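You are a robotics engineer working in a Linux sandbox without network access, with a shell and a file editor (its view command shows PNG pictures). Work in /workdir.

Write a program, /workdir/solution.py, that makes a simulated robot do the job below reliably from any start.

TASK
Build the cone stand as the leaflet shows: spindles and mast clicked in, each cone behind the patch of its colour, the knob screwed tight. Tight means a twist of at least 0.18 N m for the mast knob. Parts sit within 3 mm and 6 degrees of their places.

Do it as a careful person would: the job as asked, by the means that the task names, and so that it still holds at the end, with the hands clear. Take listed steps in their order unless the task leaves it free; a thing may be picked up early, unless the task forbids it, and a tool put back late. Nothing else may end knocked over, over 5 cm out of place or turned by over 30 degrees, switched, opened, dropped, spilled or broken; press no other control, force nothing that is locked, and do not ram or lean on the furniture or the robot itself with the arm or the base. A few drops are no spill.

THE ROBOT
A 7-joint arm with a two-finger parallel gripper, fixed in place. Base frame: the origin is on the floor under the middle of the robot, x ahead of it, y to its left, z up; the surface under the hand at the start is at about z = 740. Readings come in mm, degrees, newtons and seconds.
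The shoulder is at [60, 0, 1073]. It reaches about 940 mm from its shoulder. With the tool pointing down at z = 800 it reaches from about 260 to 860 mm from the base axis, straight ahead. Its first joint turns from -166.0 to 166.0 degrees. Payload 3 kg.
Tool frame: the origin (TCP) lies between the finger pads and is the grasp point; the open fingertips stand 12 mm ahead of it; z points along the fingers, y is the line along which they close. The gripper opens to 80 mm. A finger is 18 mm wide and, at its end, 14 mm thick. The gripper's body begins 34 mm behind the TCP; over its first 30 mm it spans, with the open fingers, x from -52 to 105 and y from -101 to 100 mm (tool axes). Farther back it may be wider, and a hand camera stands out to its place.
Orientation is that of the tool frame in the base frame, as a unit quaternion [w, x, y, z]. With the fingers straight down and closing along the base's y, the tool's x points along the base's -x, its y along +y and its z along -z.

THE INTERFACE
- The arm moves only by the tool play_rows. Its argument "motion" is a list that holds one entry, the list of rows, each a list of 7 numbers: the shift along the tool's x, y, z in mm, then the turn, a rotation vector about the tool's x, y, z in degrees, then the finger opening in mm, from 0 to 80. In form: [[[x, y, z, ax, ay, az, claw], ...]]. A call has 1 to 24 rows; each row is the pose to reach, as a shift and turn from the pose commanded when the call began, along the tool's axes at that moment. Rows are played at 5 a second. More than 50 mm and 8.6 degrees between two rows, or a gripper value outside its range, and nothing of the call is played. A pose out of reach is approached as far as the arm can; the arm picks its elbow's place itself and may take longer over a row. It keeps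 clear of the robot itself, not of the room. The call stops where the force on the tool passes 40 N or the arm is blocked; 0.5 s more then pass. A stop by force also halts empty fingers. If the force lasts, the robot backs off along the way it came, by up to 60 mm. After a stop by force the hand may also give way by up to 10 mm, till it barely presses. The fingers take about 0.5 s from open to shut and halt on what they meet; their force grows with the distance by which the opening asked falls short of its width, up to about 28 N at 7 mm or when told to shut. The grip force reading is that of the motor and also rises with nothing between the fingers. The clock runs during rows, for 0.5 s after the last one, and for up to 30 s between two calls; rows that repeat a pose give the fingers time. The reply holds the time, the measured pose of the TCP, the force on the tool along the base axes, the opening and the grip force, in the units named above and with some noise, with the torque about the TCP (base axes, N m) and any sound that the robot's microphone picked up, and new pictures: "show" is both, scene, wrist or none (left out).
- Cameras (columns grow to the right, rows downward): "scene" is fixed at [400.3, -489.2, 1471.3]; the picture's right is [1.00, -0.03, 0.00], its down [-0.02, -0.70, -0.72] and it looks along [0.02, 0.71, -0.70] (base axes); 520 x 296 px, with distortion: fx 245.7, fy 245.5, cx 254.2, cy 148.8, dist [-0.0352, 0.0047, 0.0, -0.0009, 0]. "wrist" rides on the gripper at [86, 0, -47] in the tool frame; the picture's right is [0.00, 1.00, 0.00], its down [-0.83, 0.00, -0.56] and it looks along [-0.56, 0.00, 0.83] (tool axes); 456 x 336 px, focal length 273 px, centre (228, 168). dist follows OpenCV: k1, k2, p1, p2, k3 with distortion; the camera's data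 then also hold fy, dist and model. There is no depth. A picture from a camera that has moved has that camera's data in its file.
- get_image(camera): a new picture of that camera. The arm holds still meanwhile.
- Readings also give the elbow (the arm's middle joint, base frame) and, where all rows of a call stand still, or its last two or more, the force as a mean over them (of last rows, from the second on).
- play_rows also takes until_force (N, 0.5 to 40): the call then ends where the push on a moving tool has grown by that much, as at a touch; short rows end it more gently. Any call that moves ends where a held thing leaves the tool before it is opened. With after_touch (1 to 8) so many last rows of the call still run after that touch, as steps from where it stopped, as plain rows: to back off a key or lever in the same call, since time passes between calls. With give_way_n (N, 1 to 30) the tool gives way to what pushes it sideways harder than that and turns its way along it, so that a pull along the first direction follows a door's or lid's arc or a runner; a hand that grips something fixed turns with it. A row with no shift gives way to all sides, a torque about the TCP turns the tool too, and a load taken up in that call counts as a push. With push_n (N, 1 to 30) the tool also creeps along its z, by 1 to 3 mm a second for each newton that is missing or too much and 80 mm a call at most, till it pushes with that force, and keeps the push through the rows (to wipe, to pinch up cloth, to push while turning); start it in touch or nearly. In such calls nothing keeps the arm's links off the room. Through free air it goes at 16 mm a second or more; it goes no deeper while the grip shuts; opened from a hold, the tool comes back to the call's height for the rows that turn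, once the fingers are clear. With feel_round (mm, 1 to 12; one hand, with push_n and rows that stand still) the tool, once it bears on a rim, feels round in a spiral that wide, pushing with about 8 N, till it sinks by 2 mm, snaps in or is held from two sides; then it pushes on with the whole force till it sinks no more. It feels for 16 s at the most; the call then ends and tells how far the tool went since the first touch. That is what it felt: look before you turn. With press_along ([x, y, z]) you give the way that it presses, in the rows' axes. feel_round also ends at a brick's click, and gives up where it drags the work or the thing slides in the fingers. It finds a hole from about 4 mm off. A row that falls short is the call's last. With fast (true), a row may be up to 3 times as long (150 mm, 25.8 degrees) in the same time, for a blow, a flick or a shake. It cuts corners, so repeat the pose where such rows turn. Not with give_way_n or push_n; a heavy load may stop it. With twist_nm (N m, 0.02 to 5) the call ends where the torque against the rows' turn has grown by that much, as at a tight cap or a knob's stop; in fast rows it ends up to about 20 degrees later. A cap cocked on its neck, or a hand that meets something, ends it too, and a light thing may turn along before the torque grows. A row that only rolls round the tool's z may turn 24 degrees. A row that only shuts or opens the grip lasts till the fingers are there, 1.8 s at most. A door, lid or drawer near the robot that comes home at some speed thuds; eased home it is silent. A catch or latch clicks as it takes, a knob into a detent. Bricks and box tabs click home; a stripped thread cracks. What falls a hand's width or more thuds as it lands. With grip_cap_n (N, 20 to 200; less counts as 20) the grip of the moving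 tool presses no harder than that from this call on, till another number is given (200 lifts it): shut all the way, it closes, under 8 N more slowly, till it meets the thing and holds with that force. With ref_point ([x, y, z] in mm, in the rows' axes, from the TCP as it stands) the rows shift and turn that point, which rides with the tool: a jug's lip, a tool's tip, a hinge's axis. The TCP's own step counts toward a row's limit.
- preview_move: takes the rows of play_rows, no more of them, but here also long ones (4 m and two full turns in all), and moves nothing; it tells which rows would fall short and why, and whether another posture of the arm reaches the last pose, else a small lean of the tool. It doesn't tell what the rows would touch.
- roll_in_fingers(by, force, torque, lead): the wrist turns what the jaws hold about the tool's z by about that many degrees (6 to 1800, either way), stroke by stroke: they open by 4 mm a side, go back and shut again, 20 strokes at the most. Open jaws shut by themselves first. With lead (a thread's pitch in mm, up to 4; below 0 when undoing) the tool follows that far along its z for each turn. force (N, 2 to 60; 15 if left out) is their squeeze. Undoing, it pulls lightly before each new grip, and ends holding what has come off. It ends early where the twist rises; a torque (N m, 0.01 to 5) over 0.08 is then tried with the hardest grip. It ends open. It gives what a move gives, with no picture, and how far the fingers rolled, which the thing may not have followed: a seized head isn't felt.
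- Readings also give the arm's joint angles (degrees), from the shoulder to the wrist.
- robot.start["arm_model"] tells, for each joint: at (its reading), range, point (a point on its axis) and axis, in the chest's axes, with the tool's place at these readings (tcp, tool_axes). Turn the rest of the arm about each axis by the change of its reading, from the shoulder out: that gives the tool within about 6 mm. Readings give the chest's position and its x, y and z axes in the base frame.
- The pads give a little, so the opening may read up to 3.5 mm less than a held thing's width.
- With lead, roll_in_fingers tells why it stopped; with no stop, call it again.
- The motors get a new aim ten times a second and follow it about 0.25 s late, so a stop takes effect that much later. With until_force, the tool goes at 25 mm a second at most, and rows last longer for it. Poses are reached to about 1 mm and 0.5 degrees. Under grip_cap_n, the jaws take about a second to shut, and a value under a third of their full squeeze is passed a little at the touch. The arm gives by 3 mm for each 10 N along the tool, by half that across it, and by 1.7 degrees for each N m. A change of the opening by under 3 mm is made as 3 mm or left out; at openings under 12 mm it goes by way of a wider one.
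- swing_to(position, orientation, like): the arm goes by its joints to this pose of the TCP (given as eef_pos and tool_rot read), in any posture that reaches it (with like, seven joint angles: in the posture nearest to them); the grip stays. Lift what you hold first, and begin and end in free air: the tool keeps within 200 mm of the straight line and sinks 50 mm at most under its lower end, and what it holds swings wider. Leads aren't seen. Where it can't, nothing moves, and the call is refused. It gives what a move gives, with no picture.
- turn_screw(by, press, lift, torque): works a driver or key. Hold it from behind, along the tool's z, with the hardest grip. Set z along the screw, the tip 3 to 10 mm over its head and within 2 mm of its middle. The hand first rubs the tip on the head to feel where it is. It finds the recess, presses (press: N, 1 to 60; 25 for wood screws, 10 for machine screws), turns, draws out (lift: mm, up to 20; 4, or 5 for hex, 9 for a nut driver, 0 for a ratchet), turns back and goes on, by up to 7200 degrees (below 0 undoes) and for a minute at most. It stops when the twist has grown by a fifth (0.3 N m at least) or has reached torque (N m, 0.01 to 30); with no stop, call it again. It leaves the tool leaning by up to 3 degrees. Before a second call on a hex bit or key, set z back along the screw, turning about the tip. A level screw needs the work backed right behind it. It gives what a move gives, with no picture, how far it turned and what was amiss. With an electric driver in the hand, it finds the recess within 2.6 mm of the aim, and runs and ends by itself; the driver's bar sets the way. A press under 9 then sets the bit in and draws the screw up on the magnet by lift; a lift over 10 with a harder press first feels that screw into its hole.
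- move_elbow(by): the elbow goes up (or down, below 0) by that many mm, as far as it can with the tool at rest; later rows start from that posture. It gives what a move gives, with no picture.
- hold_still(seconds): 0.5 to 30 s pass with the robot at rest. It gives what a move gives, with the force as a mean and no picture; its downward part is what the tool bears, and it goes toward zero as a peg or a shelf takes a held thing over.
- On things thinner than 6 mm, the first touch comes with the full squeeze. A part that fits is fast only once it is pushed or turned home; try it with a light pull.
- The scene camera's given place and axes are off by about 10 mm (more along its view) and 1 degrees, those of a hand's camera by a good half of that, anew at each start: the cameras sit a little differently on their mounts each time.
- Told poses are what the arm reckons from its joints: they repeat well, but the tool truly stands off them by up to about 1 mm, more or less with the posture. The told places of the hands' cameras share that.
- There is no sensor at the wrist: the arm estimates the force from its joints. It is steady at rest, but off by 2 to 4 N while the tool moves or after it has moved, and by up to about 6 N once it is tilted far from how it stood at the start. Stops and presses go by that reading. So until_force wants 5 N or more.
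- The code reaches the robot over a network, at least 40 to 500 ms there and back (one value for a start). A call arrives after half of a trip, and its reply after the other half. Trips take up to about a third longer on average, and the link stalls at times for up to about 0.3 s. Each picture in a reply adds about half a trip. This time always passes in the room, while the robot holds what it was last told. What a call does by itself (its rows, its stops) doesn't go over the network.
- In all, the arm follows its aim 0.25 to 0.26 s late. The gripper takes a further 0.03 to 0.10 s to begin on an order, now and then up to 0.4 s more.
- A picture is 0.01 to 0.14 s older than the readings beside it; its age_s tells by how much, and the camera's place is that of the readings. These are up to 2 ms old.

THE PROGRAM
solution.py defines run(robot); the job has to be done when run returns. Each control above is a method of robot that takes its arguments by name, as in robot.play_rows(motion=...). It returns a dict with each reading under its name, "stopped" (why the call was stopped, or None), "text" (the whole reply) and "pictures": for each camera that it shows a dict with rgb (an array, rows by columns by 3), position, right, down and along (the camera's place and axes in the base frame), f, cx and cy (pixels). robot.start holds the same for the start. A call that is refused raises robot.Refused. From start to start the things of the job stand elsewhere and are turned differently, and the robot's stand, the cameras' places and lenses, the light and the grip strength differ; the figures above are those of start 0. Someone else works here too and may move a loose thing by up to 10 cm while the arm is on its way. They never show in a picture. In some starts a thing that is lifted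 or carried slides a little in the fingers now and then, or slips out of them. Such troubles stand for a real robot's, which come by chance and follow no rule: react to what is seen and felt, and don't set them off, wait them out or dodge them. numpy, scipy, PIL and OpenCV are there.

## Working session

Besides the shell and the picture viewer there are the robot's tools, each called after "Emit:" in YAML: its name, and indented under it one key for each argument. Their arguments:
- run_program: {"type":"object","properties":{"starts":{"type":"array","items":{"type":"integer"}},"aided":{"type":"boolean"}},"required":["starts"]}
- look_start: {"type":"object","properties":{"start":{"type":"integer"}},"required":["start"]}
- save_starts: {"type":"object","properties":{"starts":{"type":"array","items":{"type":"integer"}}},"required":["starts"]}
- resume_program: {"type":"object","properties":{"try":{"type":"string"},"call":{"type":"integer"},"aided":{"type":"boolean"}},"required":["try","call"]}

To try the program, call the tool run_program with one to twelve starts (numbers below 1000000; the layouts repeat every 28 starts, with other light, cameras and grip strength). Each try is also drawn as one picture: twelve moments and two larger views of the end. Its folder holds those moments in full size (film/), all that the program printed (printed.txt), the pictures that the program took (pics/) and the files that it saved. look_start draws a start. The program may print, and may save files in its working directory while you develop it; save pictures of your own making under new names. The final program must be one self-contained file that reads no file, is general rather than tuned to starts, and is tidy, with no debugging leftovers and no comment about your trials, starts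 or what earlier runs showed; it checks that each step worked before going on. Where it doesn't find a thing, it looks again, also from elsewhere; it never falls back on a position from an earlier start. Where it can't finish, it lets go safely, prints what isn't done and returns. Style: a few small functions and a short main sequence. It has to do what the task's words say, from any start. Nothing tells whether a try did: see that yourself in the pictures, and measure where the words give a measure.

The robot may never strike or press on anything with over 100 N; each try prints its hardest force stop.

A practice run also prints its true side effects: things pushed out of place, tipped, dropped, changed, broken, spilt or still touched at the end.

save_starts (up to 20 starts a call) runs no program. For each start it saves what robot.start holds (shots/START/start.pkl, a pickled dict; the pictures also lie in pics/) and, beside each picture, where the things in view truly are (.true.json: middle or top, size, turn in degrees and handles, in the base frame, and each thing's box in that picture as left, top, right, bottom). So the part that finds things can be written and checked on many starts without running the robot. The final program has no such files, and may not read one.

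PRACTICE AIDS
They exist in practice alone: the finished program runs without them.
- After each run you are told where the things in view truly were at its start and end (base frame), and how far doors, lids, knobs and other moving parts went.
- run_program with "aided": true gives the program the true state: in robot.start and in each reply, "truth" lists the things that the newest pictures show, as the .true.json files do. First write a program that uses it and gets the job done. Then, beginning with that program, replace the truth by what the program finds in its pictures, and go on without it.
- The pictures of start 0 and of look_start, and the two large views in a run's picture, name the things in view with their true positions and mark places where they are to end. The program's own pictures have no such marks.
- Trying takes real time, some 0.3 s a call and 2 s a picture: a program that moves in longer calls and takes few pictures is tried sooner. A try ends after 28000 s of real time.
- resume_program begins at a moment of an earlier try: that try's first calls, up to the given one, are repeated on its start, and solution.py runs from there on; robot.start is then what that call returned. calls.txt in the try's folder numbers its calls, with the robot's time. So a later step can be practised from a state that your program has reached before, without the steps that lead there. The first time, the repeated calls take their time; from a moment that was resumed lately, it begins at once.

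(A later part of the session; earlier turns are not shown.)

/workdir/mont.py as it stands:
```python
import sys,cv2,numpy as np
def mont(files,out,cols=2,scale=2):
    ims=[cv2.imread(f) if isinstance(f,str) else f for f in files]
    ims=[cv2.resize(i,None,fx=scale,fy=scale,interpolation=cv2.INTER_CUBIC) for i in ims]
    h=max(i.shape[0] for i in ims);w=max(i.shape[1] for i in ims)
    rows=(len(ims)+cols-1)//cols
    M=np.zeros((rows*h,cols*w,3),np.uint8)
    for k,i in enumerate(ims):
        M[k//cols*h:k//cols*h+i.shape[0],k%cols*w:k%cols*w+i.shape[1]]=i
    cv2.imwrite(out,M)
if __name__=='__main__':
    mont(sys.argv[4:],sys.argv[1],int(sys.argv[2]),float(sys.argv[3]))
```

```bash
cd /workdir && cat src/d_scene.py src/e_arm.py
```

```text
# ---------------------------------------------------------------- the scene

BASE_DOUBT = (10, 10, 5, 0, 0, 5)
MOUNT_DOUBT = (6, 6, 6, 1, 1, 1)
WORK_RADIUS = 980


def colours_at(views, spots):
    """The colours of spots in all views that show them, each with its brightest channel at one."""
    colours = np.concatenate([sample(view.image, view.project(spots)[None])[0][view.shows(spots)] for view in views])
    if not len(colours):
        return np.ones((1, 3), np.float32)
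    colours = colours[colours.max(1) <= max(250, np.percentile(colours.max(1), 20))]
    return colours / (colours.max(1, keepdims=True) + 1e-3)


def overlap(one, other):
    """Whether two things take up the same place."""
    return min(other.distance(one.middle), one.distance(other.middle)) < 3 or (other.distance(one.points()) < -2).mean() > .1


def turned_about_middle(thing, turn):
    return frame(thing.middle, turn) @ frame(-thing.middle) @ thing.pose


class Scene:
    """What is known to be on the table."""

    def __init__(self):
        self.camera = Camera()
        self.base, self.table = None, TABLE
        self.boards, self.fixed, self.loose = [], [], []
        self.mounted = []  # pairs of a part and its pose on the base
        self.missing = []  # the kind of each part that has yet to be found
        self.shunned = []  # poses of the tool at which something went wrong

    def things(self, without=None):
        """Everything that stands higher than the boards."""
        for part, seat in self.mounted:
            part.pose = self.base.pose @ seat
        everything = [self.base, *self.fixed, *self.loose, *(part for part, _ in self.mounted)]
        return [thing for thing in everything if thing is not None and thing is not without]

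    def ground(self, points, margin=0):
        """The height of the table, the board or the base's plate under points."""
        heights = np.full(points.shape[:-1], self.table)
        for slab in (*self.boards, self.base) if self.base else ():
            s, local = slab.solids[0], abs(to_local(slab.pose, points))
            heights[(local[..., 0] < s.a + margin) & (local[..., 1] < s.b + margin)] = self.table + s.high
        return heights

    def find_base(self, views, centre, radius, mount=(0,) * 6):
        """Finds the plate by its outline, and by its patches which way round it stands."""
        plate, error = replace(BASE, solids=(PLATE,), marks=(), repeat=180), self.camera.error
        patches = [(patch.x, patch.y, patch.high) for patch in PATCHES]
        for _, pose in Tally(views, 'white', centre, radius).guesses(plate, 0, self.table, 3):
            base = Thing(plate, pose)
            fit(base, views, self.things(self.base), BASE_DOUBT, (20, 14, 10, 7, 5), mount=mount)
            ways = base.pose, base.pose @ spin(180)
            base = Thing(BASE, min(ways, key=lambda way: colours_at(views, to_world(way, patches)).min(1).mean()))
            if fit(base, views, self.things(self.base), BASE_DOUBT, (5, 3, 2, 2), mount=mount) > .4:
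                self.base = base
                return True
            self.camera.error = error
        return False

    def learn_colours(self, views):
        """Takes white from the base; returns the kind of cone that belongs behind each patch."""
        def colour(spots):
            return np.median(colours_at(views, to_world(self.base.pose, spots)), axis=0)

        self.camera.white = colour([(x, y, 14) for x in range(-130, 131, 20) for y in (-22, 25, 38)])
        cones = {}
        for patch in PATCHES:
            paint = colour([(patch.x + x, patch.y, 14) for x in (-9, 0, 9)]) / self.camera.white
            hue, saturation, _ = cv2.cvtColor(paint[None, None], cv2.COLOR_RGB2HSV)[0, 0]
            cones[patch.x] = replace(CONE, colour=(hue + 3, 12, .3) if saturation > .15 else 'white')
        return cones

    def find_boards(self, views, radius):
        tally = Tally(views, 'board', self.base.middle, radius)
        green = (tally.level(self.table + BOARD_HEIGHT) > .4).astype(np.uint8)
        green = cv2.morphologyEx(green, cv2.MORPH_OPEN, np.ones((4, 4)))
        for contour in cv2.findContours(green, cv2.RETR_EXTERNAL, cv2.CHAIN_APPROX_NONE)[0]:
            middle, size, yaw = cv2.minAreaRect(contour)
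            place = np.r_[tally.corner + CELL * np.array(middle), self.table]
            if cv2.contourArea(contour) * CELL ** 2 > 15000 and radius_of(place) < WORK_RADIUS:
                kind = Kind('board', 'board', (box(0, BOARD_HEIGHT, *(CELL * np.array(size))),))
                self.boards.append(Thing(kind, frame(place, (0, 0, yaw))))

    def find_leaflet(self, views, radius):
        """Finds the leaflet, a white sheet that leans back, so that the hand can keep off it."""
        tally, best = Tally(views, 'white', self.base.middle, radius), .42
        heights = np.array([15, 60, 105, 150])
        levels = [cv2.resize(tally.level(self.table + z), None, fx=.25, fy=.25, interpolation=cv2.INTER_AREA) for z in heights]
        cells = np.arange(-33, 34) * 4 * CELL
        grid = np.stack(np.meshgrid(cells, cells, heights), -1)
        places = tally.corner + 4 * CELL * (np.dstack(np.indices(levels[0].shape)[::-1]) + .4)
        near = np.min([length(places - thing.middle[:2]) for thing in self.things()], axis=0) < 280
        for yaw in bearing(self.base.middle) + np.arange(-60, 91, 3):
            lean = spin(yaw) @ frame(turn=(0, 30, 0))
            behind, across, _ = np.moveaxis(to_local(lean, grid), -1, 0)
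            sheet = (abs(behind) < 10) & (abs(across) < 205)
            around = (abs(behind) < 10) & (abs(abs(across) - 230) < 15) | (abs(behind + 35) < 10) & (abs(across) < 205) & (heights < 30)
            kernel = (sheet / sheet.sum() - around / around.sum()).astype(np.float32)
            score = sum(cv2.filter2D(level, -1, kernel[..., k]) for k, level in enumerate(levels))
            leaflet = Thing(LEAFLET, frame((*places[near][score[near].argmax()], self.table)) @ lean)
            if score[near].max() > best and all(leaflet.distance(thing.points()).min() > 10 for thing in (self.base, *self.loose)):
                best, self.fixed = score[near].max(), [leaflet]

    def measure(self, thing, views):
        """Fits a loose thing; if it fits as well when laid on the ground in one of its ways, it is laid so."""
        others, lean = self.things(thing), 0 if thing.in_stand else 5
        quality = fit(thing, views, others, (3, 3, 3, lean, lean, 10), (3, 2, 2))
        free, tilt, axis = thing.pose, tilt_of(thing.pose), np.cross(UP, thing.pose[:3, 2])
        rest = min(thing.kind.rests, key=lambda rest: abs(rest - tilt))
        thing.pose = turned_about_middle(thing, axis / (length(axis) + 1e-9) * (rest - tilt))
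        height = thing.points()[:, 2].min() - self.table
        sink = min((height - level for level in (0, BOARD_HEIGHT, PLATE.high)), key=abs)
        if abs(rest - tilt) < 6 and abs(sink) < 4:
            thing.pose = raised(thing.pose, -sink)
            laid = fit(thing, views, others, (3, 3, .3, 0, 0, 5), (3, 2))
            if laid > quality - .05:
                return laid
        thing.pose = free
        return quality

    def examine(self, thing, views):
        """Measures a thing from a rough guess; at the edge of a board or of the plate it may lean."""
        fit(thing, views, self.things(thing), (8, 8, 4, 0, 0, 15), (10, 7, 5))
        starts, results = [thing.pose], []
        if thing.kind is DISH and np.ptp(self.ground(thing.points())) > 0:
            middle = np.r_[thing.middle[:2], self.ground(thing.points()).max() + 4]
            starts += [frame(middle, 15 * spin(angle)[:3, 0]) @ frame(-4.4 * UP) for angle in range(0, 360, 45)]
        for thing.pose in starts:
            results.append((self.measure(thing, views), thing.pose))
        quality, thing.pose = max(results, key=lambda result: result[0])
        return quality

    def in_sight(self, thing, views):
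        """Whether the views should show enough of a thing to tell if it is there."""
        return sum(len(outline(thing, view, self.things(thing))[0]) for view in views) > 60

    def confirm(self, thing, views, least=.45):
        """Corrects a thing's pose from new views; tells whether they show it there."""
        before = thing.pose
        at_rest = min(abs(tilt_of(before) - rest) for rest in thing.kind.rests) < .5
        doubt = (2, 2, .3, 0, 0, 1) if thing is self.base else (3, 3, .3, 0, 0, 3) if at_rest else (3, 3, 1, 2, 2, 3)
        if fit(thing, views, self.things(thing), doubt, (8, 5, 3, 2)) > least:
            return True
        thing.pose = before
        return False

    def guesses(self, kind, tilt, views, centre, radius, most):
        """Things that might be there, with their votes; a part that waits upright is told by its wooden stand."""
        in_stand = bool(kind.stand) and not tilt
        sign = replace(kind, solids=kind.stand, colour=WOOD) if in_stand else kind
        for vote, pose in Tally(views, sign.colour, centre, radius).guesses(sign, tilt, self.table + BOARD_HEIGHT - 1, most):
            thing = Thing(kind, pose, in_stand)
            placed = self.ground(thing.middle) > self.table if in_stand else radius_of(thing.middle) < WORK_RADIUS
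            if placed and not any(overlap(thing, other) for other in self.things()):
                yield vote, thing

    def find(self, kind, views, centre, radius):
        """Takes up the missing parts of a kind that the views show."""
        tried, count = [], self.missing.count(kind)
        for tilt in kind.rests:
            if sum(quality > .65 for quality, _, _ in tried) < count:
                most = count + (30 if kind.stand and not tilt else 5)
                tried += [(self.examine(thing, views), vote, thing)
                          for vote, thing in self.guesses(kind, tilt, views, centre, radius, most)]
        for quality, _, thing in sorted(tried, key=lambda entry: -entry[0] - entry[1] / 2):
            if kind in self.missing and quality > .5 and not any(overlap(thing, other) for other in self.things()):
                self.missing.remove(kind)
                self.loose.append(thing)

    def find_missing(self, views, centre, radius):
        for kind in dict.fromkeys(self.missing):
            self.find(kind, views, centre, radius)

    def shows_seated(self, part, views):
        """Whether the views show a mounted part at its place."""
        others = self.things(part)
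        seen = Thing(part.kind, part.pose)
        return fit(seen, views, others, (1.5, 1.5, 3, 2, 2, 2), (4, 3, 2)) > .5 and length(seen.middle - part.middle) < 3

    def take_up(self, part):
        """Notes that a part has been taken; its stand stays behind."""
        self.loose.remove(part)
        if part.in_stand:
            self.fixed.append(Thing(replace(part.kind, solids=part.kind.stand), part.pose))
            part.in_stand = False

    def forget(self, part):
        self.loose = [thing for thing in self.loose if thing is not part]
        self.mounted = [pair for pair in self.mounted if pair[0] is not part]
        self.missing.append(part.kind)


# ---------------------------------------------------------------- moving

REACH = 712


def wrist_of(pose):
    """About where the arm's wrist is for a pose of the tool: behind it, and off its axis towards the shoulder."""
    axis, behind = pose[:3, 2], pose[:3, 3] - 207 * pose[:3, 2]
    aside = SHOULDER - behind - (SHOULDER - behind) @ axis * axis
    return behind + 88 * aside / length(aside)


def stretch(pose):
    return length(wrist_of(pose) - SHOULDER)


def polar(pose):
    """A pose of the tool as the arm has it: radius, bearing, height, roll, lean sideways and lean inwards."""
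    azimuth = bearing(pose[:3, 3])
    local = spin(-azimuth) @ frame(SHOULDER * (-1, -1, 0)) @ pose
    axis = np.cross(-UP, local[:3, 2])
    lean = axis / (length(axis) + 1e-9) * (180 - tilt_of(local))
    roll = (heading((frame(turn=-lean) @ local)[:3, 1]) + 45) % 360 - 135
    return np.array([local[0, 3], azimuth, local[2, 3], roll, lean[0], lean[1]])


def from_polar(radius, azimuth, height, roll=0, sideways=0, inwards=0):
    return (frame(SHOULDER * (1, 1, 0), (0, 0, azimuth)) @ frame((radius, 0, height), (sideways, inwards, 0))
            @ hand_pose((0, 0, 0), roll))


def within_reach(pose):
    """The pose, drawn in towards the robot as far as the arm needs."""
    values = polar(pose)
    while stretch(pose) > REACH + 2 and values[0] > 300:
        values[0] -= 2
        pose = from_polar(*values)
    return pose


def row(start, end):
    """The shift and the turn from one pose to another, along the first one's axes."""
    step = np.linalg.inv(start) @ end
    return np.r_[step[:3, 3], Rotation.from_matrix(step[:3, :3]).as_rotvec(degrees=True)]


def apart(one, other):
    """How far two poses differ, with a degree counted as 2 mm."""
    return length(row(one, other) * (1, 1, 1, 2, 2, 2))


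def way(start, end, stride=44):
    """Poses that lead round the robot from start to end, each a row's step from the last."""
    first, last = polar(start), polar(end)
    rough = [from_polar(*values) for values in np.linspace(first, last, 7)]
    steps = np.array([row(a, b) for a, b in zip(rough, rough[1:])])
    count = 1 + int(6 * max(length(steps[:, :3]).max(), 6 * length(steps[:, 3:]).max()) / stride)
    return [from_polar(*values) for values in np.linspace(first, last, count + 1)[1:]]


class Arm:
    """The arm with its hand and its camera, and what the hand holds."""

    def __init__(self, robot, camera):
        self.robot, self.camera = robot, camera
        self.opening, self.clicked = 80, False
        self.held, self.in_hand, self.origin = None, None, None  # the part, its pose in the tool's frame and where it lay
        self.take(robot.start)

    def take(self, reply):
        """Takes in the readings of a reply, and notices if the held part has gone."""
        self.reply, self.gap, self.stopped = reply, reply['finger_gap'], reply['stopped']
        self.pose = frame(reply['eef_pos'])
        self.pose[:3, :3] = Rotation.from_quat(np.roll(reply['tool_rot'], -1)).as_matrix()
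        self.clicked |= 'snap' in str(reply.get('heard'))
        if self.held:
            part = self.held
            part.pose = self.pose @ self.in_hand
            if self.gap < part.kind.width / 2 or 'left the tool' in str(self.stopped):
                self.held = None
                raise Lost(part)

    def play(self, poses, **options):
        rows = [[*map(float, row(self.pose, pose)), float(self.opening)] for pose in poses]
        try:
            reply = self.robot.play_rows(motion=[rows], **options)
        except self.robot.Refused as refusal:
            raise Trouble(f'a move was refused ({refusal})')
        self.take(reply)

    def go(self, target):
        """Moves through free air, gently if it carries something."""
        for attempt in range(7):
            if apart(self.pose, target) < (5 if attempt else 1):
                return
            poses = way(self.pose, target, 26 if self.held else 44)[:23]
            self.play(poses + poses[-1:])
            if self.stopped:
                raise Trouble('the arm has met something')
        raise Trouble('the arm does not get there')

    def settle(self, target, tip=(0, 0, 0)):
        """Takes out the last error at a point that rides with the tool."""
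        for _ in range(3):
            if length(to_world(self.pose, tip) - to_world(target, tip)) > .35:
                self.play([target] * 2)

    def feel(self, target, force=7):
        """Moves slowly to a pose; tells whether the hand met something on the way."""
        stride = max(1.5, length(row(self.pose, target)[:3]) / 20)
        self.play(way(self.pose, target, stride)[:23] + [target], until_force=force)
        return bool(self.stopped)

    def push(self, force, **options):
        """Pushes straight down, then eases off."""
        self.play([self.pose] * 10, push_n=force, press_along=[float(-v) for v in self.pose[2, :3]], **options)
        self.play([raised(self.pose, .3 * max(0, self.reply['wrist_force'][2] - 2))] * 2)

    def rise(self, height):
        self.go(within_reach(raised(self.pose, height)))

    def open(self, opening):
        self.opening = min(80, opening)
        self.play([self.pose] * 2)

    def look(self):
        """Takes a picture, and measures the held part in it."""
        self.play([self.pose] * 2, show='wrist')
        view = View(self.reply['pictures']['wrist'], self.camera, self.pose, self.gap)
        if self.held:
            self.measure_held(view)
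            view.blinds.append(np.concatenate([self.held.points() + 1.5 * side * self.pose[:3, 1] for side in (-1, 1)]))
        return view

    def measure_held(self, view):
        """Fits the held part, which may have slid or swung between the fingers."""
        down, best = -self.pose[2, :3] * (1, 0, 1), .35
        slips = [(0, frame())] + [(.03, frame(way * slide)) for slide in (4, 8, 12, 16) for way in (down, UP)]
        slips += [(.05, frame(turn=(0, swing, 0))) for swing in (-8, 8, -16, 16, *range(-90, -20, 10), *range(30, 100, 10))]
        for doubt, start in [(doubt, self.pose @ slip @ self.in_hand) for doubt, slip in slips]:
            if best < .82:
                seen = Thing(self.held.kind, start)
                quality = fit(seen, [view], [], (2, .4, 2, .7, 3, 1), (8, 5, 3, 2), axes=self.pose) - doubt
                if quality > best:
                    best, self.held.pose, self.in_hand = quality, seen.pose, np.linalg.inv(self.pose) @ seen.pose
```

```bash
cd /workdir && cat src/f_plan.py src/g_look.py
```

```text
# ---------------------------------------------------------------- planning

RISE = 45   # how far the hand keeps back from a part, and lifts it to draw it out of its stand
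PLAY = 12   # how much wider than a part the fingers open
HOVER = 20  # how far above its entry a part is looked at
TIP = 1.5   # how far the fingertips stay above the ground
THIN = 6    # with a shorter strip of a part between the pads, the fingertips go right down to the ground

# start, end: the part's poses; hold: the tool in the part's frame; drop: how far above the end the part is let go
Grasp = namedtuple('Grasp', 'cost part start hold end drop', defaults=(np.inf, None, None, None, None, 0))


def cheapest(grasps):
    return min(grasps, key=lambda grasp: grasp.cost, default=Grasp())


class Room:
    """The space that the things leave free."""

    def __init__(self, scene, without=None):
        self.scene = scene
        cloud = np.concatenate([np.zeros((0, 3)), *(thing.points() for thing in scene.things(without))])
        self.cloud = cloud[cloud[:, 2] > scene.ground(cloud, 1) + 1]

    def beside(self, pose, solids):
        """How far solids at a pose stay from the things."""
        points = to_world(pose, skin(solids))
        near = ((self.cloud > points.min(0) - 30) & (self.cloud < points.max(0) + 30)).all(1)
        return distance(solids, to_local(pose, self.cloud[near])).min(initial=30)

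    def below(self, pose, solids):
        """How far solids at a pose stay above the ground."""
        points = to_world(pose, skin(solids))
        points = points[points[:, 2] < points[:, 2].min() + PLATE.high]
        return (points[:, 2] - self.scene.ground(points, 3)).min()

    def clearance(self, pose, solids):
        return min(self.beside(pose, solids), self.below(pose, solids))

    def hand_clearance(self, pose, gap):
        """How far the hand and the wrist stay from everything, but for the fingertips from the ground."""
        body = min(self.clearance(pose, PALM), self.clearance(frame(wrist_of(pose)), WRIST))
        return min(body - 2, self.beside(pose, fingers(gap)))

    def crowding(self, pose, gap):
        """What it costs to have the hand there; infinite if it would touch something."""
        clearance = self.hand_clearance(pose, gap)
        bad_luck = sum(apart(pose, other) < 70 for other in self.scene.shunned)
        return 3 * ramp(clearance, 12, 0) + 2 * bad_luck if clearance > 1.5 else np.inf


def strain(pose, rise):
    """What it costs the arm to take a pose and to rise from it; infinite if it cannot."""
    reach = max(stretch(pose), stretch(raised(pose, rise)))
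    if reach > REACH:
        return np.inf
    radius, _, _, roll, sideways, inwards = polar(pose)
    if not -100 < roll < 190 or -inwards > min(47, radius / 13) or tilt_of(pose) < 80:
        return np.inf
    lean = (np.hypot(sideways, inwards) + abs(sideways) / 2 + max(inwards, 0) / 2) / 16
    return 3 * ramp(reach, 680, REACH) + ((roll - 45) / 135) ** 2 + lean


def variants(kind, pose):
    """A pose in those of its equal ways that leave its y, along which the fingers close, about level."""
    first = 0 if kind.repeat else heading(pose[2, :3])
    turned = [pose @ spin(first + turn) for turn in range(0, 360, kind.repeat or 15)]
    return [pose for pose in turned if abs(pose[2, 1]) < (.25 if kind.repeat else .1)]


def bite(room, kind, start, hold, deeper=0):
    """The tool's pose for a hold with the fingertips kept off the ground, and the strip of the part between the pads."""
    pose, body = start @ hold, kind.solids[0]
    pose = raised(pose, max(0, TIP - room.below(pose, fingers(kind.width - 1, PLAY / 2))))
    x = 0 if body.round else np.clip(hold[0, 3], 2 - body.a, body.a - 2)
    line = to_world(start, np.arange(body.low, body.high, .25)[:, None] * UP + (x, 0, 0))
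    return pose, np.sum(distance(PAD, to_local(pose, line + UP * deeper)) < 0) / 4


def picking(room, part, start, hold):
    """What it costs to take a part with a hold."""
    kind = part.kind
    pose, strip = bite(room, kind, start, hold)
    if strip < THIN:
        _, strip = bite(room, kind, start, hold, TIP)
    if strip < 3.5 or distance(PALM, to_local(pose, part.points())).min() < 2:
        return np.inf
    crowding = max(room.crowding(pose @ frame(-back * UP), kind.width + PLAY) for back in (0, RISE / 2, RISE))
    return strain(pose, RISE) + crowding + 4 * ramp(strip, 10, 3) + 20 * abs(start[2, 1]) + abs(hold[0, 3]) / 20


def placing(room, kind, hold, ends, mounting, limit=np.inf):
    """The cheapest way to bring a part that is so held to one of the ends."""
    best = Grasp(limit)
    entry, slack, price = (kind.entry, kind.slack, 1 / 12) if mounting else (0, 42, 1 / 3)
    for end in sorted(ends, key=lambda end: strain(raised(end @ hold, slack), 0)):
        for drop in range(0, slack + 1, 3):
            pose = raised(end @ hold, drop)
            cost = strain(pose, max(0, entry + HOVER - drop)) + drop * price
            if cost < best.cost and room.below(pose, fingers(kind.width, PLAY / 2)) > -.5:
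                best = cheapest([best, Grasp(cost + room.crowding(pose, kind.width + PLAY), end=end, drop=drop)])
            if cost == np.inf and drop == 0 and strain(raised(pose, slack), 0) == np.inf:
                break
    return best if best.cost < limit else Grasp()


def plan(scene, part, end, mounting=True, limit=np.inf):
    """The cheapest way to take a part and bring it to a pose; its cost is infinite if there is none under the limit."""
    room, kind, best = Room(scene, part), part.kind, Grasp(limit)
    starts, ends = variants(kind, part.pose), variants(kind, end)
    tilts = (0,) if mounting and kind is KNOB else range(-180, 180, 5)
    shifts = (-100, -50, 0, 50, 100) if kind is BAR and not mounting else (0,)
    holds = [hand_pose((shift, 0, kind.grip), 0, tilt) for tilt in tilts for shift in shifts]
    leans = [[180 - max((tilt_of(pose @ hold) for pose in poses[:4]), default=0) for poses in (starts, ends)] for hold in holds]
    for (first, second), hold in sorted(zip(leans, holds), key=lambda entry: sum(entry[0])):
        if first > 65 or second > 100 or (first + second) / 16 > best.cost:
            continue
        taking = Grasp(best.cost - second / 16)
        for effort, start in sorted(((strain(start @ hold, RISE), start) for start in starts), key=lambda entry: entry[0]):
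            if effort < taking.cost:
                taking = cheapest([taking, Grasp(picking(room, part, start, hold), start=start)])
        if taking.start is not None:
            held = np.linalg.inv(taking.start) @ bite(room, kind, taking.start, hold)[0]
            leaving = placing(room, kind, held, ends, mounting, best.cost - taking.cost)
            best = cheapest([best, Grasp(taking.cost + leaving.cost, part, taking.start, held, leaving.end, leaving.drop)])
    return best if best.cost < limit else Grasp()


def spare_places(scene, part, tilt):
    """Free places on the boards where a part could lie at a tilt, the handier ones first."""
    room, kind, options = Room(scene, part), part.kind, []
    rest = resting(kind, tilt, scene.table + BOARD_HEIGHT)
    lies = heading(part.pose[:3, 2 if tilt_of(part.pose) > 45 else 0])
    for board in scene.boards:
        for spot in to_world(board.pose, [(x, y, 0) for x in range(-150, 151, 30) for y in range(-150, 151, 30)]):
            for turn in range(-180, 180, 30) if tilt or kind.repeat else (0,):
                pose = frame(spot * (1, 1, 0), (0, 0, lies + turn)) @ rest
                effort = abs(radius_of(spot) - 600) + .4 * length(spot - part.middle) + .3 * abs(turn)
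                if (scene.ground(to_world(pose, skin(kind.solids)[::9]), -8) > scene.table).mean() > .85:
                    options.append((effort - 8 * min(room.beside(frame(spot), (peg(0, 60, 40),)), 30), pose))
    options.sort(key=lambda option: option[0])
    return (pose for _, pose in options if room.beside(pose, kind.solids) >= 20)


def plan_detour(scene, part, seat):
    """A way to put a part down where the hand can then take it to its seat, or at least nearer to upright."""
    best, home = Grasp(), part.pose
    for tilt in part.kind.lays:
        last_resort = 50 + tilt / 3 if tilt < tilt_of(home) - 20 else np.inf
        for _, pose in zip(range(30), spare_places(scene, part, tilt) if tilt < tilt_of(home) + 30 else ()):
            there = plan(scene, part, pose, mounting=False, limit=best.cost)
            if there.cost < best.cost:
                part.pose = pose
                onward = min(plan(scene, part, seat, limit=best.cost - there.cost).cost, last_resort)
                part.pose = home
                best = cheapest([best, there._replace(cost=there.cost + onward + length((pose - home)[:3, 3]) / 80)])
    return best


# ---------------------------------------------------------------- looking round

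def travel(arm, scene, target):
    """Goes up, across and down to a pose, crossing at the lowest height that clears everything."""
    room, gap = Room(scene), max(arm.opening, arm.gap)

    def clear(pose):
        return (min(room.hand_clearance(pose, gap), room.below(pose, fingers(gap))) > 12
                and (not arm.held or room.clearance(pose @ arm.in_hand, arm.held.solids) > HOVER - 3))

    lowest = max(arm.pose[2, 3], target[2, 3])
    for height in np.arange(lowest, max(lowest + 1, 1180), 20):
        ends = [within_reach(raised(pose, height - pose[2, 3])) for pose in (arm.pose, target)]
        if all(clear(pose) for pose in (ends[0], *way(*ends, 12))):
            break
    for pose in (*ends, target):
        arm.go(pose)


def look_from(arm, scene, poses):
    views = []
    for pose in poses:
        travel(arm, scene, within_reach(pose))
        views.append(arm.look())
    return views


def sweep(arm, scene, shift=0):
    """Pictures of the whole table round the base, from an outer and an inner arc."""
    azimuths = bearing(scene.base.middle) + shift + np.arange(-50, 51, 20)
    return look_from(arm, scene, [*(from_polar(745, azimuth, 1050, 180, 0, -27) for azimuth in azimuths),
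                                  *(from_polar(475, azimuth, 1065, 0, 0, 12) for azimuth in azimuths[::-1])])


def look_round(arm, scene, place, height, rolls=(-60, 20, 100, 180)):
    """Pictures of a place from all sides."""
    radius = np.clip(radius_of(place), 380, 740)
    return look_from(arm, scene, [from_polar(radius, bearing(place), height, roll) for roll in rolls])


def seek_base(arm, scene):
    """Swings the camera over the table, from where the hand is, till the base shows."""
    start, views = bearing(arm.pose[:3, 3]), []
    for turn in (0, 25, 50, -25, -50, 75, 100, -75, 12, 37, -12, -37):
        azimuth = np.clip(start - np.copysign(1, start) * turn, -140, 140)
        views += look_from(arm, scene, [from_polar(665, azimuth, 1090, 180, 0, -27)])
        if scene.find_base(views[-2:], arm.pose[:3, 3], 400, MOUNT_DOUBT):
            return
    raise Trouble('the base is not in sight')


def survey(arm, scene):
    """Finds the base, sets the camera right by it and finds all else; returns the cone for each slot."""
    seek_base(arm, scene)
    views = sweep(arm, scene) + look_round(arm, scene, scene.base.middle, 1025)
    if not scene.find_base(views, scene.base.middle, 220, MOUNT_DOUBT):
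        raise Trouble('the base cannot be measured')
    close = look_round(arm, scene, scene.base.middle, 925, (180, 100, 20, -60))
    fit(scene.base, views + close, [], BASE_DOUBT, (3, 2, 2), mount=MOUNT_DOUBT)
    scene.table = scene.base.pose[2, 3]
    cones = scene.learn_colours(views + close)
    scene.find_boards(views, 650)
    scene.missing = [*cones.values(), MAST, *[HOLDER] * 4, *[SPINDLE] * 4, *[DISH] * 4, BAR, KNOB]
    scene.find_missing(views, scene.base.middle, 650)
    scene.find_leaflet(views, 750)
    return cones


def take_stock(arm, scene, place):
    """Looks again at the things round a place, and farther afield for what is missing."""
    views = look_round(arm, scene, place, 1010)
    for thing in [thing for thing in scene.loose if length((thing.middle - place)[:2]) < 200]:
        if scene.in_sight(thing, views) and not scene.confirm(thing, views, .55):
            scene.forget(thing)
    if scene.in_sight(scene.base, views) and not scene.confirm(scene.base, views):
        follow_base(arm, scene)
    scene.find_missing(views, place, 300)
    for shift in (10, -5):
        if scene.missing:
            views += sweep(arm, scene, shift)
            scene.find_missing(views, scene.base.middle, 650)


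def follow_base(arm, scene):
    """Finds the base again, as it may have been moved."""
    views = look_round(arm, scene, scene.base.middle, 1080 if arm.held else 1010)
    if not scene.confirm(scene.base, views) and not scene.find_base(views, scene.base.middle, 300):
        raise Trouble('the base is not in sight')
```

```bash
cd /workdir && cat src/h_skills.py src/i_main.py tail_dbg.py tail_drop.py; cat evs.sh
```

```text
# ---------------------------------------------------------------- handling

def pick(arm, scene, grasp):
    """Takes a part, after a last look at it, and lifts it."""
    part, kind = grasp.part, grasp.part.kind
    part.pose, arm.opening = grasp.start, min(80, kind.width + PLAY)
    travel(arm, scene, grasp.start @ grasp.hold @ frame(-RISE * UP))
    if not scene.confirm(part, [arm.look()]):
        raise Lost(part)
    if length((part.pose - grasp.start)[:3, 3]) > 4:
        raise Trouble(f'the {kind.name} has shifted')
    pose, strip = bite(Room(scene, part), kind, part.pose, grasp.hold)
    arm.go(pose @ frame(-RISE * UP))
    if not arm.feel(pose):
        arm.settle(pose)
        if strip < THIN:
            arm.play([raised(pose, -TIP - .5)] * 3)
    elif apart(arm.pose, pose) > 4:
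        raise Lost(part)
    arm.open(0)
    if abs(arm.gap - kind.width) > min(5, kind.width / 3):
        raise Lost(part)
    scene.take_up(part)
    arm.held, arm.origin, arm.in_hand = part, part.pose, np.linalg.inv(grasp.hold)
    arm.in_hand[:3, 3] += row(arm.pose, part.pose @ grasp.hold)[:3] * (1, 0, 1)
    if arm.feel(raised(arm.pose, RISE), 20):
        raise Trouble(f'the {kind.name} does not come free')
    if tilt_of(arm.origin) > 20:
        arm.look()


def carrying_to(arm, pose, height=0):
    """The pose of the tool that has the held part so high above a pose."""
    return raised(pose, height) @ np.linalg.inv(arm.in_hand)


def let_go(arm):
    arm.held = None
    arm.open(max(arm.gap, arm.opening) + PLAY)
    arm.rise(RISE)


def set_down(arm, scene, pose, drop=0):
    """Puts the held part on a free place."""
    part = arm.held
    travel(arm, scene, carrying_to(arm, pose, RISE))
    arm.look()
    if apart(arm.pose, carrying_to(arm, pose, RISE)) < 25:
        arm.go(carrying_to(arm, pose, RISE))
    arm.feel(raised(arm.pose, (drop or -2) - RISE), 6)
    scene.loose.append(part)
    let_go(arm)


def draw_base_in(arm, scene):
    """Slides the base a little nearer, by its square boss, if its farthest hole is hard to reach."""
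    far = max(to_world(scene.base.pose, [(x, 0, 0) for x in SLOTS]), key=radius_of)
    inwards, points = -spin(bearing(far))[:3, 0], scene.base.points()
    shifts = [shift for shift in (15, 24, 33, 42) if shift < radius_of(far) - 835
              and all(thing.distance(points + shift * inwards).min() > 8 for thing in scene.boards + scene.things(scene.base))]
    if not shifts:
        return
    holds = [scene.base.pose @ hand_pose(UP * BASE.grip, yaw, tilt) for yaw in (0, 180) for tilt in range(-30, 31, 10)]
    pose, arm.opening = min(holds, key=lambda pose: strain(pose, RISE)), BASE.width + PLAY
    travel(arm, scene, raised(pose, RISE))
    if scene.confirm(scene.base, [arm.look()]) and not arm.feel(pose):
        arm.open(0)
        arm.feel(frame(shifts[-1] * inwards) @ arm.pose, 15)
        scene.base.pose = frame(arm.pose[:3, 3] * (1, 1, 0) - pose[:3, 3] * (1, 1, 0)) @ scene.base.pose
    let_go(arm)
    follow_base(arm, scene)


# ---------------------------------------------------------------- mounting

def hover(arm, scene, grasp, on_base):
    """Brings the held part over its place, with part and base freshly measured; returns the grasp as it then is."""
    kind = arm.held.kind
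    for _ in range(5):
        seat = scene.base.pose @ on_base
        end = min(variants(kind, seat), key=lambda end: apart(end, grasp.end))
        if apart(carrying_to(arm, end), grasp.end @ grasp.hold) > 8:
            hold = np.linalg.inv(arm.in_hand)
            grasp = placing(Room(scene), kind, hold, variants(kind, seat), True)._replace(hold=hold)
            if grasp.cost == np.inf:
                raise Trouble(f'the {kind.name} cannot be brought to its place as it is held')
            end = grasp.end
        travel(arm, scene, carrying_to(arm, end, kind.entry + HOVER))
        view = arm.look()
        if scene.in_sight(scene.base, [view]) and not scene.confirm(scene.base, [view]):
            follow_base(arm, scene)
            continue
        end = scene.base.pose @ on_base @ np.linalg.inv(seat) @ end
        if apart(arm.pose, carrying_to(arm, end, kind.entry + HOVER)) < 8:
            return grasp._replace(end=end)
    raise Trouble(f'the {kind.name} does not stay put in the hand')


def insert(arm, seat, drop):
    """Lowers the held part into its seat, feeling for the way in if it bears; tells whether it went in."""
    part, kind = arm.held, arm.held.kind

    def inside():
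        return arm.clicked or (part.pose - seat)[2, 3] < max(kind.slack + 4, kind.entry / 2)

    arm.go(carrying_to(arm, seat, kind.entry + HOVER))
    if not arm.feel(carrying_to(arm, seat, kind.entry + 5)):
        arm.settle(carrying_to(arm, seat, kind.entry + 5), arm.in_hand[:3, 3])
        arm.feel(carrying_to(arm, seat, drop or -1))
    if not inside():
        arm.push(8, feel_round=3)
    return inside()


def screw_tight(arm):
    """Turns the knob till the twist reaches the torque; tells whether it did."""
    arm.held = None
    for _ in range(5):
        arm.take(arm.robot.roll_in_fingers(by=1080, force=15, torque=TIGHT, lead=1))
        if arm.stopped:
            break
    return 'torque' in str(arm.stopped)


def fit_in(arm, scene, grasp, on_base):
    """Puts the held part in its place, makes it fast and lets go; tells whether it is fast."""
    kind, arm.clicked = arm.held.kind, False
    for attempt in range(3):
        if attempt == 2:
            follow_base(arm, scene)
        grasp = hover(arm, scene, grasp, on_base)
        if insert(arm, grasp.end, grasp.drop):
            break
        if arm.feel(raised(arm.pose, HOVER), 10):
            break
    else:
        raise Trouble(f'the {kind.name} does not go in')
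    for force in (16, 25):
        if kind.stand and not arm.clicked:
            arm.push(force)
    return screw_tight(arm) if kind is KNOB else arm.clicked or not kind.stand


def press_top(arm, scene, part):
    """Presses a standing part down with the shut fingers; tells whether it clicked."""
    top = to_world(part.pose, UP * part.kind.solids[-1].high)
    poses = [hand_pose(top, bearing(top) + yaw, tilt) @ frame(-12.5 * UP)
             for yaw, tilt in [(yaw, 0) for yaw in range(-60, 181, 30)] + [(0, tilt) for tilt in range(5, 46, 5)]]
    room = Room(scene, part)
    pose = min(poses, key=lambda pose: strain(pose, HOVER) + room.crowding(pose, 0))
    arm.open(0)
    travel(arm, scene, raised(pose, HOVER))
    arm.feel(raised(pose, -3))
    for force in (20, 30, 30):
        if not arm.clicked:
            arm.push(force)
    if not arm.clicked:
        arm.feel(raised(arm.pose, -12), 30)
    arm.rise(RISE)
    return arm.clicked


def is_seated(arm, scene, part):
    """Whether a look, or else a look from all sides, shows a mounted part at its place."""
    return scene.shows_seated(part, [arm.look()]) or scene.shows_seated(part, look_round(arm, scene, part.middle, 1010))


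def mount(arm, scene, grasp):
    """Takes a part, puts it in its place on the base, makes it fast and checks it."""
    part, on_base = grasp.part, np.linalg.inv(scene.base.pose) @ grasp.end
    pick(arm, scene, grasp)
    try:
        fast = fit_in(arm, scene, grasp, on_base)
    except Lost:
        if length((part.pose - scene.base.pose @ on_base)[:2, 3]) > 15:
            raise
        fast = part.kind is not KNOB and (arm.clicked or not part.kind.stand)
    let_go(arm)
    scene.mounted.append((part, on_base))
    if not is_seated(arm, scene, part):
        raise Lost(part)
    if not fast and not (screw_again(arm, scene, part) if part.kind is KNOB else press_top(arm, scene, part)):
        raise Lost(part)


def screw_again(arm, scene, knob):
    """Takes hold of the knob on its stud and tightens it; tells whether it got tight."""
    poses = [pose @ hand_pose(UP * KNOB.grip, 0) for pose in variants(KNOB, knob.pose)]
    pose, arm.opening = min(poses, key=lambda pose: strain(pose, RISE)), KNOB.width + PLAY
    travel(arm, scene, raised(pose, RISE))
    tight = not arm.feel(raised(pose, 2)) and screw_tight(arm)
    let_go(arm)
    return tight and is_seated(arm, scene, knob)


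# ---------------------------------------------------------------- the job

def leaflet_steps(scene, cones):
    """The leaflet's steps, each a list of parts and their places along the base, the farthest first."""
    slots = sorted(SLOTS, key=lambda x: -radius_of(to_world(scene.base.pose, (x, 0, 0))))
    rows = [[(kind, x) for x in slots] for kind in (SPINDLE, DISH, HOLDER)]
    return [*rows, [(cones[x], x) for x in slots], [(MAST, 0)], [(BAR, 0)], [(KNOB, 0)]]


def choose(scene, planner, step):
    """The first entry of a step that the planner finds a grasp for, and the cheapest such grasp."""
    for kind, x in step:
        seat = scene.base.pose @ frame((x, 0, kind.seat))
        grasp = cheapest(planner(scene, part, seat) for part in scene.loose if part.kind is kind)
        if grasp.cost < np.inf:
            return (kind, x), grasp
    return None, None


def advance(arm, scene, step):
    """Mounts one part of a step, or else puts one where it can be taken better."""
    entry, grasp = choose(scene, plan, step)
    if grasp:
        mount(arm, scene, grasp)
        step.remove(entry)
        return
    _, grasp = choose(scene, plan_detour, step)
    if not grasp:
        raise Trouble(f'no {step[0][0].name} can be brought to its place')
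    pick(arm, scene, grasp)
    set_down(arm, scene, grasp.end, grasp.drop)
    take_stock(arm, scene, grasp.part.middle)


def free_hand(arm, scene):
    """Puts a held part back where it lay, and draws the hand up."""
    if arm.held:
        set_down(arm, scene, arm.origin)
    else:
        let_go(arm)


def work_off(arm, scene, step):
    """Mounts the parts of a step; after a setback it frees the hand and takes stock."""
    place = None
    for _ in range(len(step) + 10):
        try:
            if place is not None:
                free_hand(arm, scene)
                take_stock(arm, scene, place)
                place = None
            advance(arm, scene, step)
        except Lost as lost:
            print(f'Setback: {lost}.')
            place = lost.part.middle
            scene.forget(lost.part)
        except Trouble as trouble:
            print(f'Setback: {trouble}.')
            place = (arm.origin if arm.held else arm.pose)[:3, 3]
            scene.shunned.append(arm.pose)
        if not step:
            return
    raise Trouble('too many setbacks')


def run(robot):
    scene = Scene()
    arm = Arm(robot, scene.camera)
    steps = []
    try:
        steps = leaflet_steps(scene, survey(arm, scene))
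        if scene.missing:
            take_stock(arm, scene, scene.base.middle)
        draw_base_in(arm, scene)
        for step in steps:
            work_off(arm, scene, step)
        print('The cone stand is built.')
    except (Trouble, robot.Refused) as trouble:
        print(f'Stopped: {trouble}. Not done:', ', '.join(kind.name for step in steps for kind, _ in step) or 'everything')
        free_hand(arm, scene)


# ================= development logging =================
import pickle, time, sys, traceback, random
np.set_printoptions(precision=1, suppress=True, linewidth=200)
LOG, EV, G = [], open('ev.txt', 'w'), {'n': 0, 'truth': [], 'tag': 'survey', 'drops': {}}
NM = {'base': 'cone stand base', 'dish': 'cone dish', 'holder': 'cone holder', 'cone': 'overlock cone', 'spindle': 'spindle', 'mast': 'square mast', 'guide bar': 'thread guide bar', 'knob': 'mast knob'}
def ev(*a): print(f"[{G['n']}]", *a, file=EV, flush=True)
def vs(t):
    T = [x for x in G['truth'] if x['name'] == NM.get(t.kind.name)]
    if not T: return ''
    x = min(T, key=lambda x: length(x['centre'] - t.middle))
    return f"true{x['centre'] - t.middle} T{x['tilt']}" if length(x['centre'] - t.middle) < 120 else ''
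def pk(t): return (t.kind.name, t.kind.colour, [tuple(s) for s in t.kind.solids], t.pose, t.in_stand)
_take = Arm.take
def take(self, r):
    G['n'] += 1; G['arm'] = self
    if 'truth' in r and r.get('pictures'): G['truth'] = r['truth']
    if r.get('stopped') or r.get('heard'): ev('   ', str(r.get('stopped')).replace('the force on the tool changed by as much as was asked', 'touch')[:60], r.get('heard') or '', r['eef_pos'], 'F', r['wrist_force'], 'gap', r['finger_gap'])
    _take(self, r)
Arm.take = take
_look = Arm.look
def look(self):
    before = self.in_hand; held0 = pk(self.held) if self.held else None; G['q'] = []
    v = _look(self); r = self.reply; sc = G.get('scene')
    LOG.append(dict(n=G['n'], tag=G['tag'], pic=r['pictures']['wrist'], truth=r.get('truth'), tool=self.pose, gap=self.gap, error=self.camera.error, white=self.camera.white, joints=r['joint angles'], in_hand0=before,
                    things=[pk(t) for t in sc.things()] if sc else [], held=pk(self.held) if self.held else None, boards=[pk(t) for t in sc.boards] if sc else []))
    if self.held:
        d = self.in_hand @ np.linalg.inv(before)
        ev('  hand', f"#{len(LOG)-1} q{G['q'][0]:.2f}/{max(G['q']):.2f} n{len(G['q'])}", row(frame(), d), 'gap', self.gap, vs(self.held))
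    return v
Arm.look = look
_fit = fit
def fit(thing, views, *a, **k):
    m, R = thing.middle, thing.pose; q = _fit(thing, views, *a, **k); who = sys._getframe(1).f_code.co_name
    if who == 'measure_held': G['q'].append(q)
    if who in ('shows_seated', 'survey', 'find_base') or who == 'confirm' and (len(views) == 1 or q < .6 or thing.kind is BASE):
        ev(' ', who, thing.kind.name, f'#{len(LOG)-1} q{q:.2f}', thing.middle - m, Rotation.from_matrix(thing.pose[:3, :3] @ R[:3, :3].T).as_rotvec(degrees=True), vs(thing))
    return q
_find = Scene.find
def find(self, kind, views, *a):
    n = len(self.loose); _find(self, kind, views, *a)
    if G['tag'] != 'survey' or kind in self.missing:
        ev('  find', kind.name, f'#{len(LOG)-1}', [f'{t.middle} T{tilt_of(t.pose):.0f} {vs(t)}' for t in self.loose[n:]], 'MISSING' * (kind in self.missing),
           [(x['centre'], x['tilt']) for x in G['truth'] if x['name'] == NM[kind.name]] if kind in self.missing else '')
Scene.find = find
_pick = pick
def pick(arm, scene, g):
    s, p = g.start @ g.hold, raised(g.end @ g.hold, g.drop); a, b = polar(s), polar(p); G['tag'] = g.part.kind.name
    ev(f"{g.part.kind.name.upper()} t={arm.reply['t']} at{g.part.middle} T{tilt_of(g.start):.0f}>{tilt_of(g.end):.0f} c{g.cost:.1f} lean{180-tilt_of(s):.0f}/{180-tilt_of(p):.0f} r{a[0]:.0f}/{a[3]:.0f}>{b[0]:.0f}/{b[3]:.0f} s{stretch(s):.0f}/{stretch(p):.0f} d{g.drop:.0f} q3={arm.reply['joint angles'][2]}")
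    _pick(arm, scene, g); ev('  gap', arm.gap)
_push = Arm.push
def push(self, force, **k):
    z = self.pose[:3, 3].copy(); _push(self, force, **k); ev('  push', force, k, self.pose[:3, 3] - z, 'F after', self.reply['wrist_force'], 'clicked', self.clicked)
Arm.push = push
_insert = insert
def insert(arm, seat, drop):
    ok = _insert(arm, seat, drop); ev('  in', ok, (arm.held.pose - seat)[:3, 3], arm.reply['wrist_force']); return ok
_init = Scene.__init__
def init(self): _init(self); G['scene'] = self
Scene.__init__ = init
_print = print
def print(*a, **k):
    if 'file' not in k:
        _print(f"[{G['n']}] ##", *a, file=EV, flush=True)
        if a[0].startswith('Setback'): return
    _print(*a, **k)
_run = run
def run(robot):
    G['rng'] = random.Random(str(robot.start['pictures']['wrist']['rgb'].sum()))
    try: _run(robot)
    finally: pickle.dump(LOG, open('log.pkl', 'wb')); ev('end', G['arm'].reply['t'], round(time.process_time()))


# ---- test rig: lets parts fall on purpose
_hover = hover
def hover(arm, scene, grasp, on_base):
    name = arm.held.kind.name
    if DROPS.get(name, 0) > 0 and not getattr(arm.held, 'again', False) and G['rng'].random() < DROPS[name] and G['drops'].get(name, 0) < MOST:
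        G['drops'][name] = G['drops'].get(name, 0) + 1
        G['share'] = G['rng'].random()
    try: return _hover(arm, scene, grasp, on_base)
    finally: G.pop('share', None)
_go = Arm.go
def go(self, target):
    if 'share' in G and self.held and length((target - self.pose)[:2, 3]) > 40:
        poses = way(self.pose, target, 26); k = int(G.pop('share') * len(poses))
        while k > 20: self.play(poses[:20]); poses = poses[20:]; k -= 20
        poses = (poses + poses[-1:] * 3)[:k + 2]; part, self.held = self.held, None
        rows = [[*map(float, row(self.pose, p)), 0. if i < k else min(80., part.kind.width + 25.)] for i, p in enumerate(poses)]
        self.take(self.robot.play_rows(motion=[rows])); ev('  FORCED DROP', self.pose[:3, 3])
        self.held = part; self.open(0)
    _go(self, target)
Arm.go = go
_work_off = work_off
def work_off(arm, scene, step):
    step[:] = [e for e in step if e[1] not in G.setdefault('dead', set()) or e[1] == 0]
    if not step: return
    try: _work_off(arm, scene, step)
    except Trouble as t:
        print('GAVE UP', [(k.name, x) for k, x in step]); G['dead'] |= {x for _, x in step}; scene.missing.clear(); free_hand(arm, scene)
        if 0 in G['dead']: raise
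#!/bin/bash
# evs.sh run : setbacks and oddities
for d in runs/$1*; do echo "== $d"; grep -E '##|left the|FORCED|find |T[0-9]{2,}>|>[0-9]{2,} c|in False|feel_round|push (25|20|30)|passed its' $d/ev.txt | grep -v -E 'DISH.* T1?[0-9]>0|is built' | cut -c1-${2:-150} | head -${3:-14}; done
```

```bash
cd /workdir && cat off.py show.py; cat mock.py | head -80; ls runs; ls
```

```text
import pickle,glob,sys,time
exec(''.join(open(f).read() for f in sorted(glob.glob('src/[a-z]_*.py'))))
from mont import mont
np.set_printoptions(precision=2,suppress=True,linewidth=200)
def tool_of(l):
    T=frame(l['eef_pos']); T[:3,:3]=Rotation.from_quat(np.roll(l['tool_rot'],-1)).as_matrix(); return T
def load(f):
    L=pickle.load(open(f,'rb')); cam=Camera(); T={}
    for n,r,l in L:
        for t in r.get('truth',[]): T[(t['name'],tuple(t['centre']))]=t
    return cam,{n:View(r['pictures']['wrist'],cam,tool_of(l),l['finger_gap']) for n,r,l in L},list(T.values())
def draw(v,things,others=(),sc=2):
    im=cv2.resize(v.rgb[:,:,::-1],None,fx=sc,fy=sc,interpolation=cv2.INTER_CUBIC)
    for c in cv2.findContours(v.free(),cv2.RETR_LIST,cv2.CHAIN_APPROX_SIMPLE)[0]: cv2.polylines(im,[(c*sc).astype(np.int32)],True,(255,255,0))
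    for t in things:
        P=outline(t,v,[o for o in others if o is not t])[0]
        for u in v.project(to_world(t.pose,P)): cv2.circle(im,tuple(int(round(a)) for a in (u+.5)*sc-.5),1,(0,255,0),-1)
    return im
def crop(v,t,others=(),size=400,both=True):
    u=v.project(t.points()); c=(u.min(0)+u.max(0))/2; h=max((u.max(0)-u.min(0)).max()/2*1.25,12); sc=size/2/h
    M=np.array([[sc,0,size/2-c[0]*sc],[0,sc,size/2-c[1]*sc]]); im=cv2.warpAffine(v.rgb[:,:,::-1],M,(size,size),flags=cv2.INTER_CUBIC)
    P,Tn=outline(t,v,[o for o in others if o is not t])
    if len(P):
        P=to_world(t.pose,P); e,n,ok=nearest_edges(v,P,Tn@t.pose[:3,:3].T,2)
        for u,k,o in zip(v.project(P),e,ok): cv2.circle(im,tuple(int(round(a)) for a in M@[*u,1]),1,(0,255,0) if o and length(u-k)<1 else (0,0,255),-1)
    return im
NM={'dish':'cone dish','holder':'cone holder','cone':'overlock cone','spindle':'spindle','mast':'square mast','guide bar':'thread guide bar','knob':'mast knob'}
KINDS={k.name:k for k in (SPINDLE,DISH,HOLDER,CONE,MAST,BAR,KNOB)}
def scene_of(s,cam=None):
    d=pickle.load(open(f'scenes/{s}.pkl','rb')); sc=Scene()
    if cam: sc.camera=cam
    sc.camera.error,sc.camera.white=d['error'],d['white']; sc.base=Thing(BASE,d['base']); sc.table=d['base'][2,3]
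    sc.boards=[Thing(Kind('board','board',(Solid(*a),)),p) for a,p in d['boards']]; sc.fixed=[Thing(LEAFLET,p) for p in d['fixed']]
    sc.cones={x:replace(CONE,colour=c) for x,c in d['cones'].items()}
    sc.loose=[Thing(KINDS[n] if n!='cone' else [k for k in sc.cones.values() if k.colour==c][0],p,i) for n,c,p,i in d['loose']]
    return sc
def thing_of(d):
    n,c,sol,p,i=d; k=KINDS.get(n) or {'base':BASE,'leaflet':LEAFLET}.get(n) or Kind(n,c,())
    return Thing(replace(k,colour=c,solids=tuple(Solid(*s) for s in sol)),p,i)
def frames(run):
    out=[]
    for d in pickle.load(open(f'runs/{run}/log.pkl','rb')):
        cam=Camera(); cam.error,cam.white=d['error'],d['white']; v=View(d['pic'],cam,d['tool'],d['gap'])
        v.things=[thing_of(t) for t in d['things']]; v.held=thing_of(d['held']) if d['held'] else None; v.truth=d['truth']; v.boards=[thing_of(t) for t in d['boards']]; v.n=d['n']; out.append(v)
    return out
def truth_near(v,t,r=60):
    T=[x for x in v.truth or [] if x['name']==dict(NM,base='cone stand base').get(t.kind.name)]
    x=min(T,key=lambda x:length(x['centre']-t.middle),default=None)
    return x if x and length(x['centre']-t.middle)<r else None
def raw(run): return pickle.load(open(f'runs/{run}/log.pkl','rb'))
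from off import *
# show.py run cols scale draw idx...
F=frames(sys.argv[1]); ims=[]
for k in sys.argv[5:]:
    v=F[int(k)]; T=v.things+([v.held] if v.held else [])
    im=draw(v,T if int(sys.argv[4]) else [],T); cv2.putText(im,k,(8,30),0,1,(0,0,255),2); ims.append(im)
mont(ims,'v/a.png',int(sys.argv[2]),float(sys.argv[3])/2)
from off import *
import off
class R:
    class Refused(Exception): pass
    def __init__(s,sc):
        s.T=hand_pose((450,200,1000),0); s.gap=80; s.sc=sc; s.n=0; s.t=0; s.start=s.rep(); s.hold=None
    def rep(s,**k):
        q=np.roll(Rotation.from_matrix(s.T[:3,:3]).as_quat(),1)
        return dict(dict(eef_pos=s.T[:3,3].round(1),tool_rot=q.round(3),finger_gap=s.gap,stopped=None,wrist_force=[0,0,0],t=s.t,pictures={'wrist':dict(rgb=np.zeros((336,456,3),np.uint8),position=to_world(s.T,(86,0,-48)),right=s.T[:3,1],down=s.T[:3,:3]@[-.827,0,-.562],along=s.T[:3,:3]@[-.562,0,.827],f=273,cx=228,cy=168)},**{'joint angles':[0]*7}),**k)
    def play_rows(s,motion,**k):
        rows=motion[0]; assert 1<=len(rows)<=24; s.n+=1; prev=s.T; T0=s.T
        for r in rows:
            T=T0@frame(r[:3],r[3:6]); d=row(prev,T); assert length(d[:3])<=50 and length(d[3:])<=8.6,d; prev=T
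            if stretch(T)>718: print('stretch',stretch(T))
        s.T=T; s.t+=len(rows)*.2+.7; g=rows[-1][6]
        if g==0 and s.gap>0 and s.hold is None:
            near=[p for p in s.sc.loose if p.distance(s.T[None,:3,3])[0]<8]; s.hold=near[0].kind.width if near else 0
        if g>0: s.hold=None
        s.gap=g if g else s.hold
        return s.rep(heard='snap') if k.get('push_n',0)>=20 else s.rep()
    def roll_in_fingers(s,**k): s.gap=37; s.hold=None; return s.rep(stopped='torque')
for n in sys.argv[1:]:
    sc=scene_of(n); off.fit=lambda *a,**k:.9; off.take_stock=lambda *a:0; off.Scene=lambda:sc
    def survey(arm,scene):
        sweep(arm,scene); look_round(arm,scene,scene.base.middle,1025); return sc.cones
    off.survey=survey; r=R(sc); t0=time.time(); run(r); print(n,r.n,'calls',round(r.t),'s sim',round(time.time()-t0),'s cpu')
002_start1
004_start0
005_start1
006_start1
007_start1
008_start1
009_start1
010_start1
011_start14
011_start16
011_start17
011_start20
011_start22
011_start4
011_start7
011_start8
012_start0
012_start12
012_start14
012_start16
012_start17
012_start18
012_start2
012_start20
012_start22
012_start25
012_start7
012_start8
013_start1
013_start20
014_start1
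014_start20
015_start10
015_start2
015_start3
015_start5
015_start6
015_start9
016_start1
017_start1
017_start14
017_start16
017_start2
017_start20
017_start7
017_start8
017_start9
build.sh
c1.py
cal011.pkl
cal1.npy
evs.sh
lib0.py
lib1.py
m1.py
m2.py
m3.py
m4.py
m5.py
m6.py
meas.py
mock.py
mont.py
o0.txt
o1.txt
o2.txt
off.py
pics
runs
scenes
shots
show.py
solution.py
src
src_v1
src_v2
start0
t1.py
t10.py
t11.py
t12.py
t13.py
t14.py
t15.py
t16.py
t17.py
t18.py
t19.py
t2.py
t3.py
t4.py
t5.py
t6.py
t7.py
t8.py
t9.py
tab.py
tail_dbg.py
tail_drop.py
tail_prev.py
tail_survey.py
v
```

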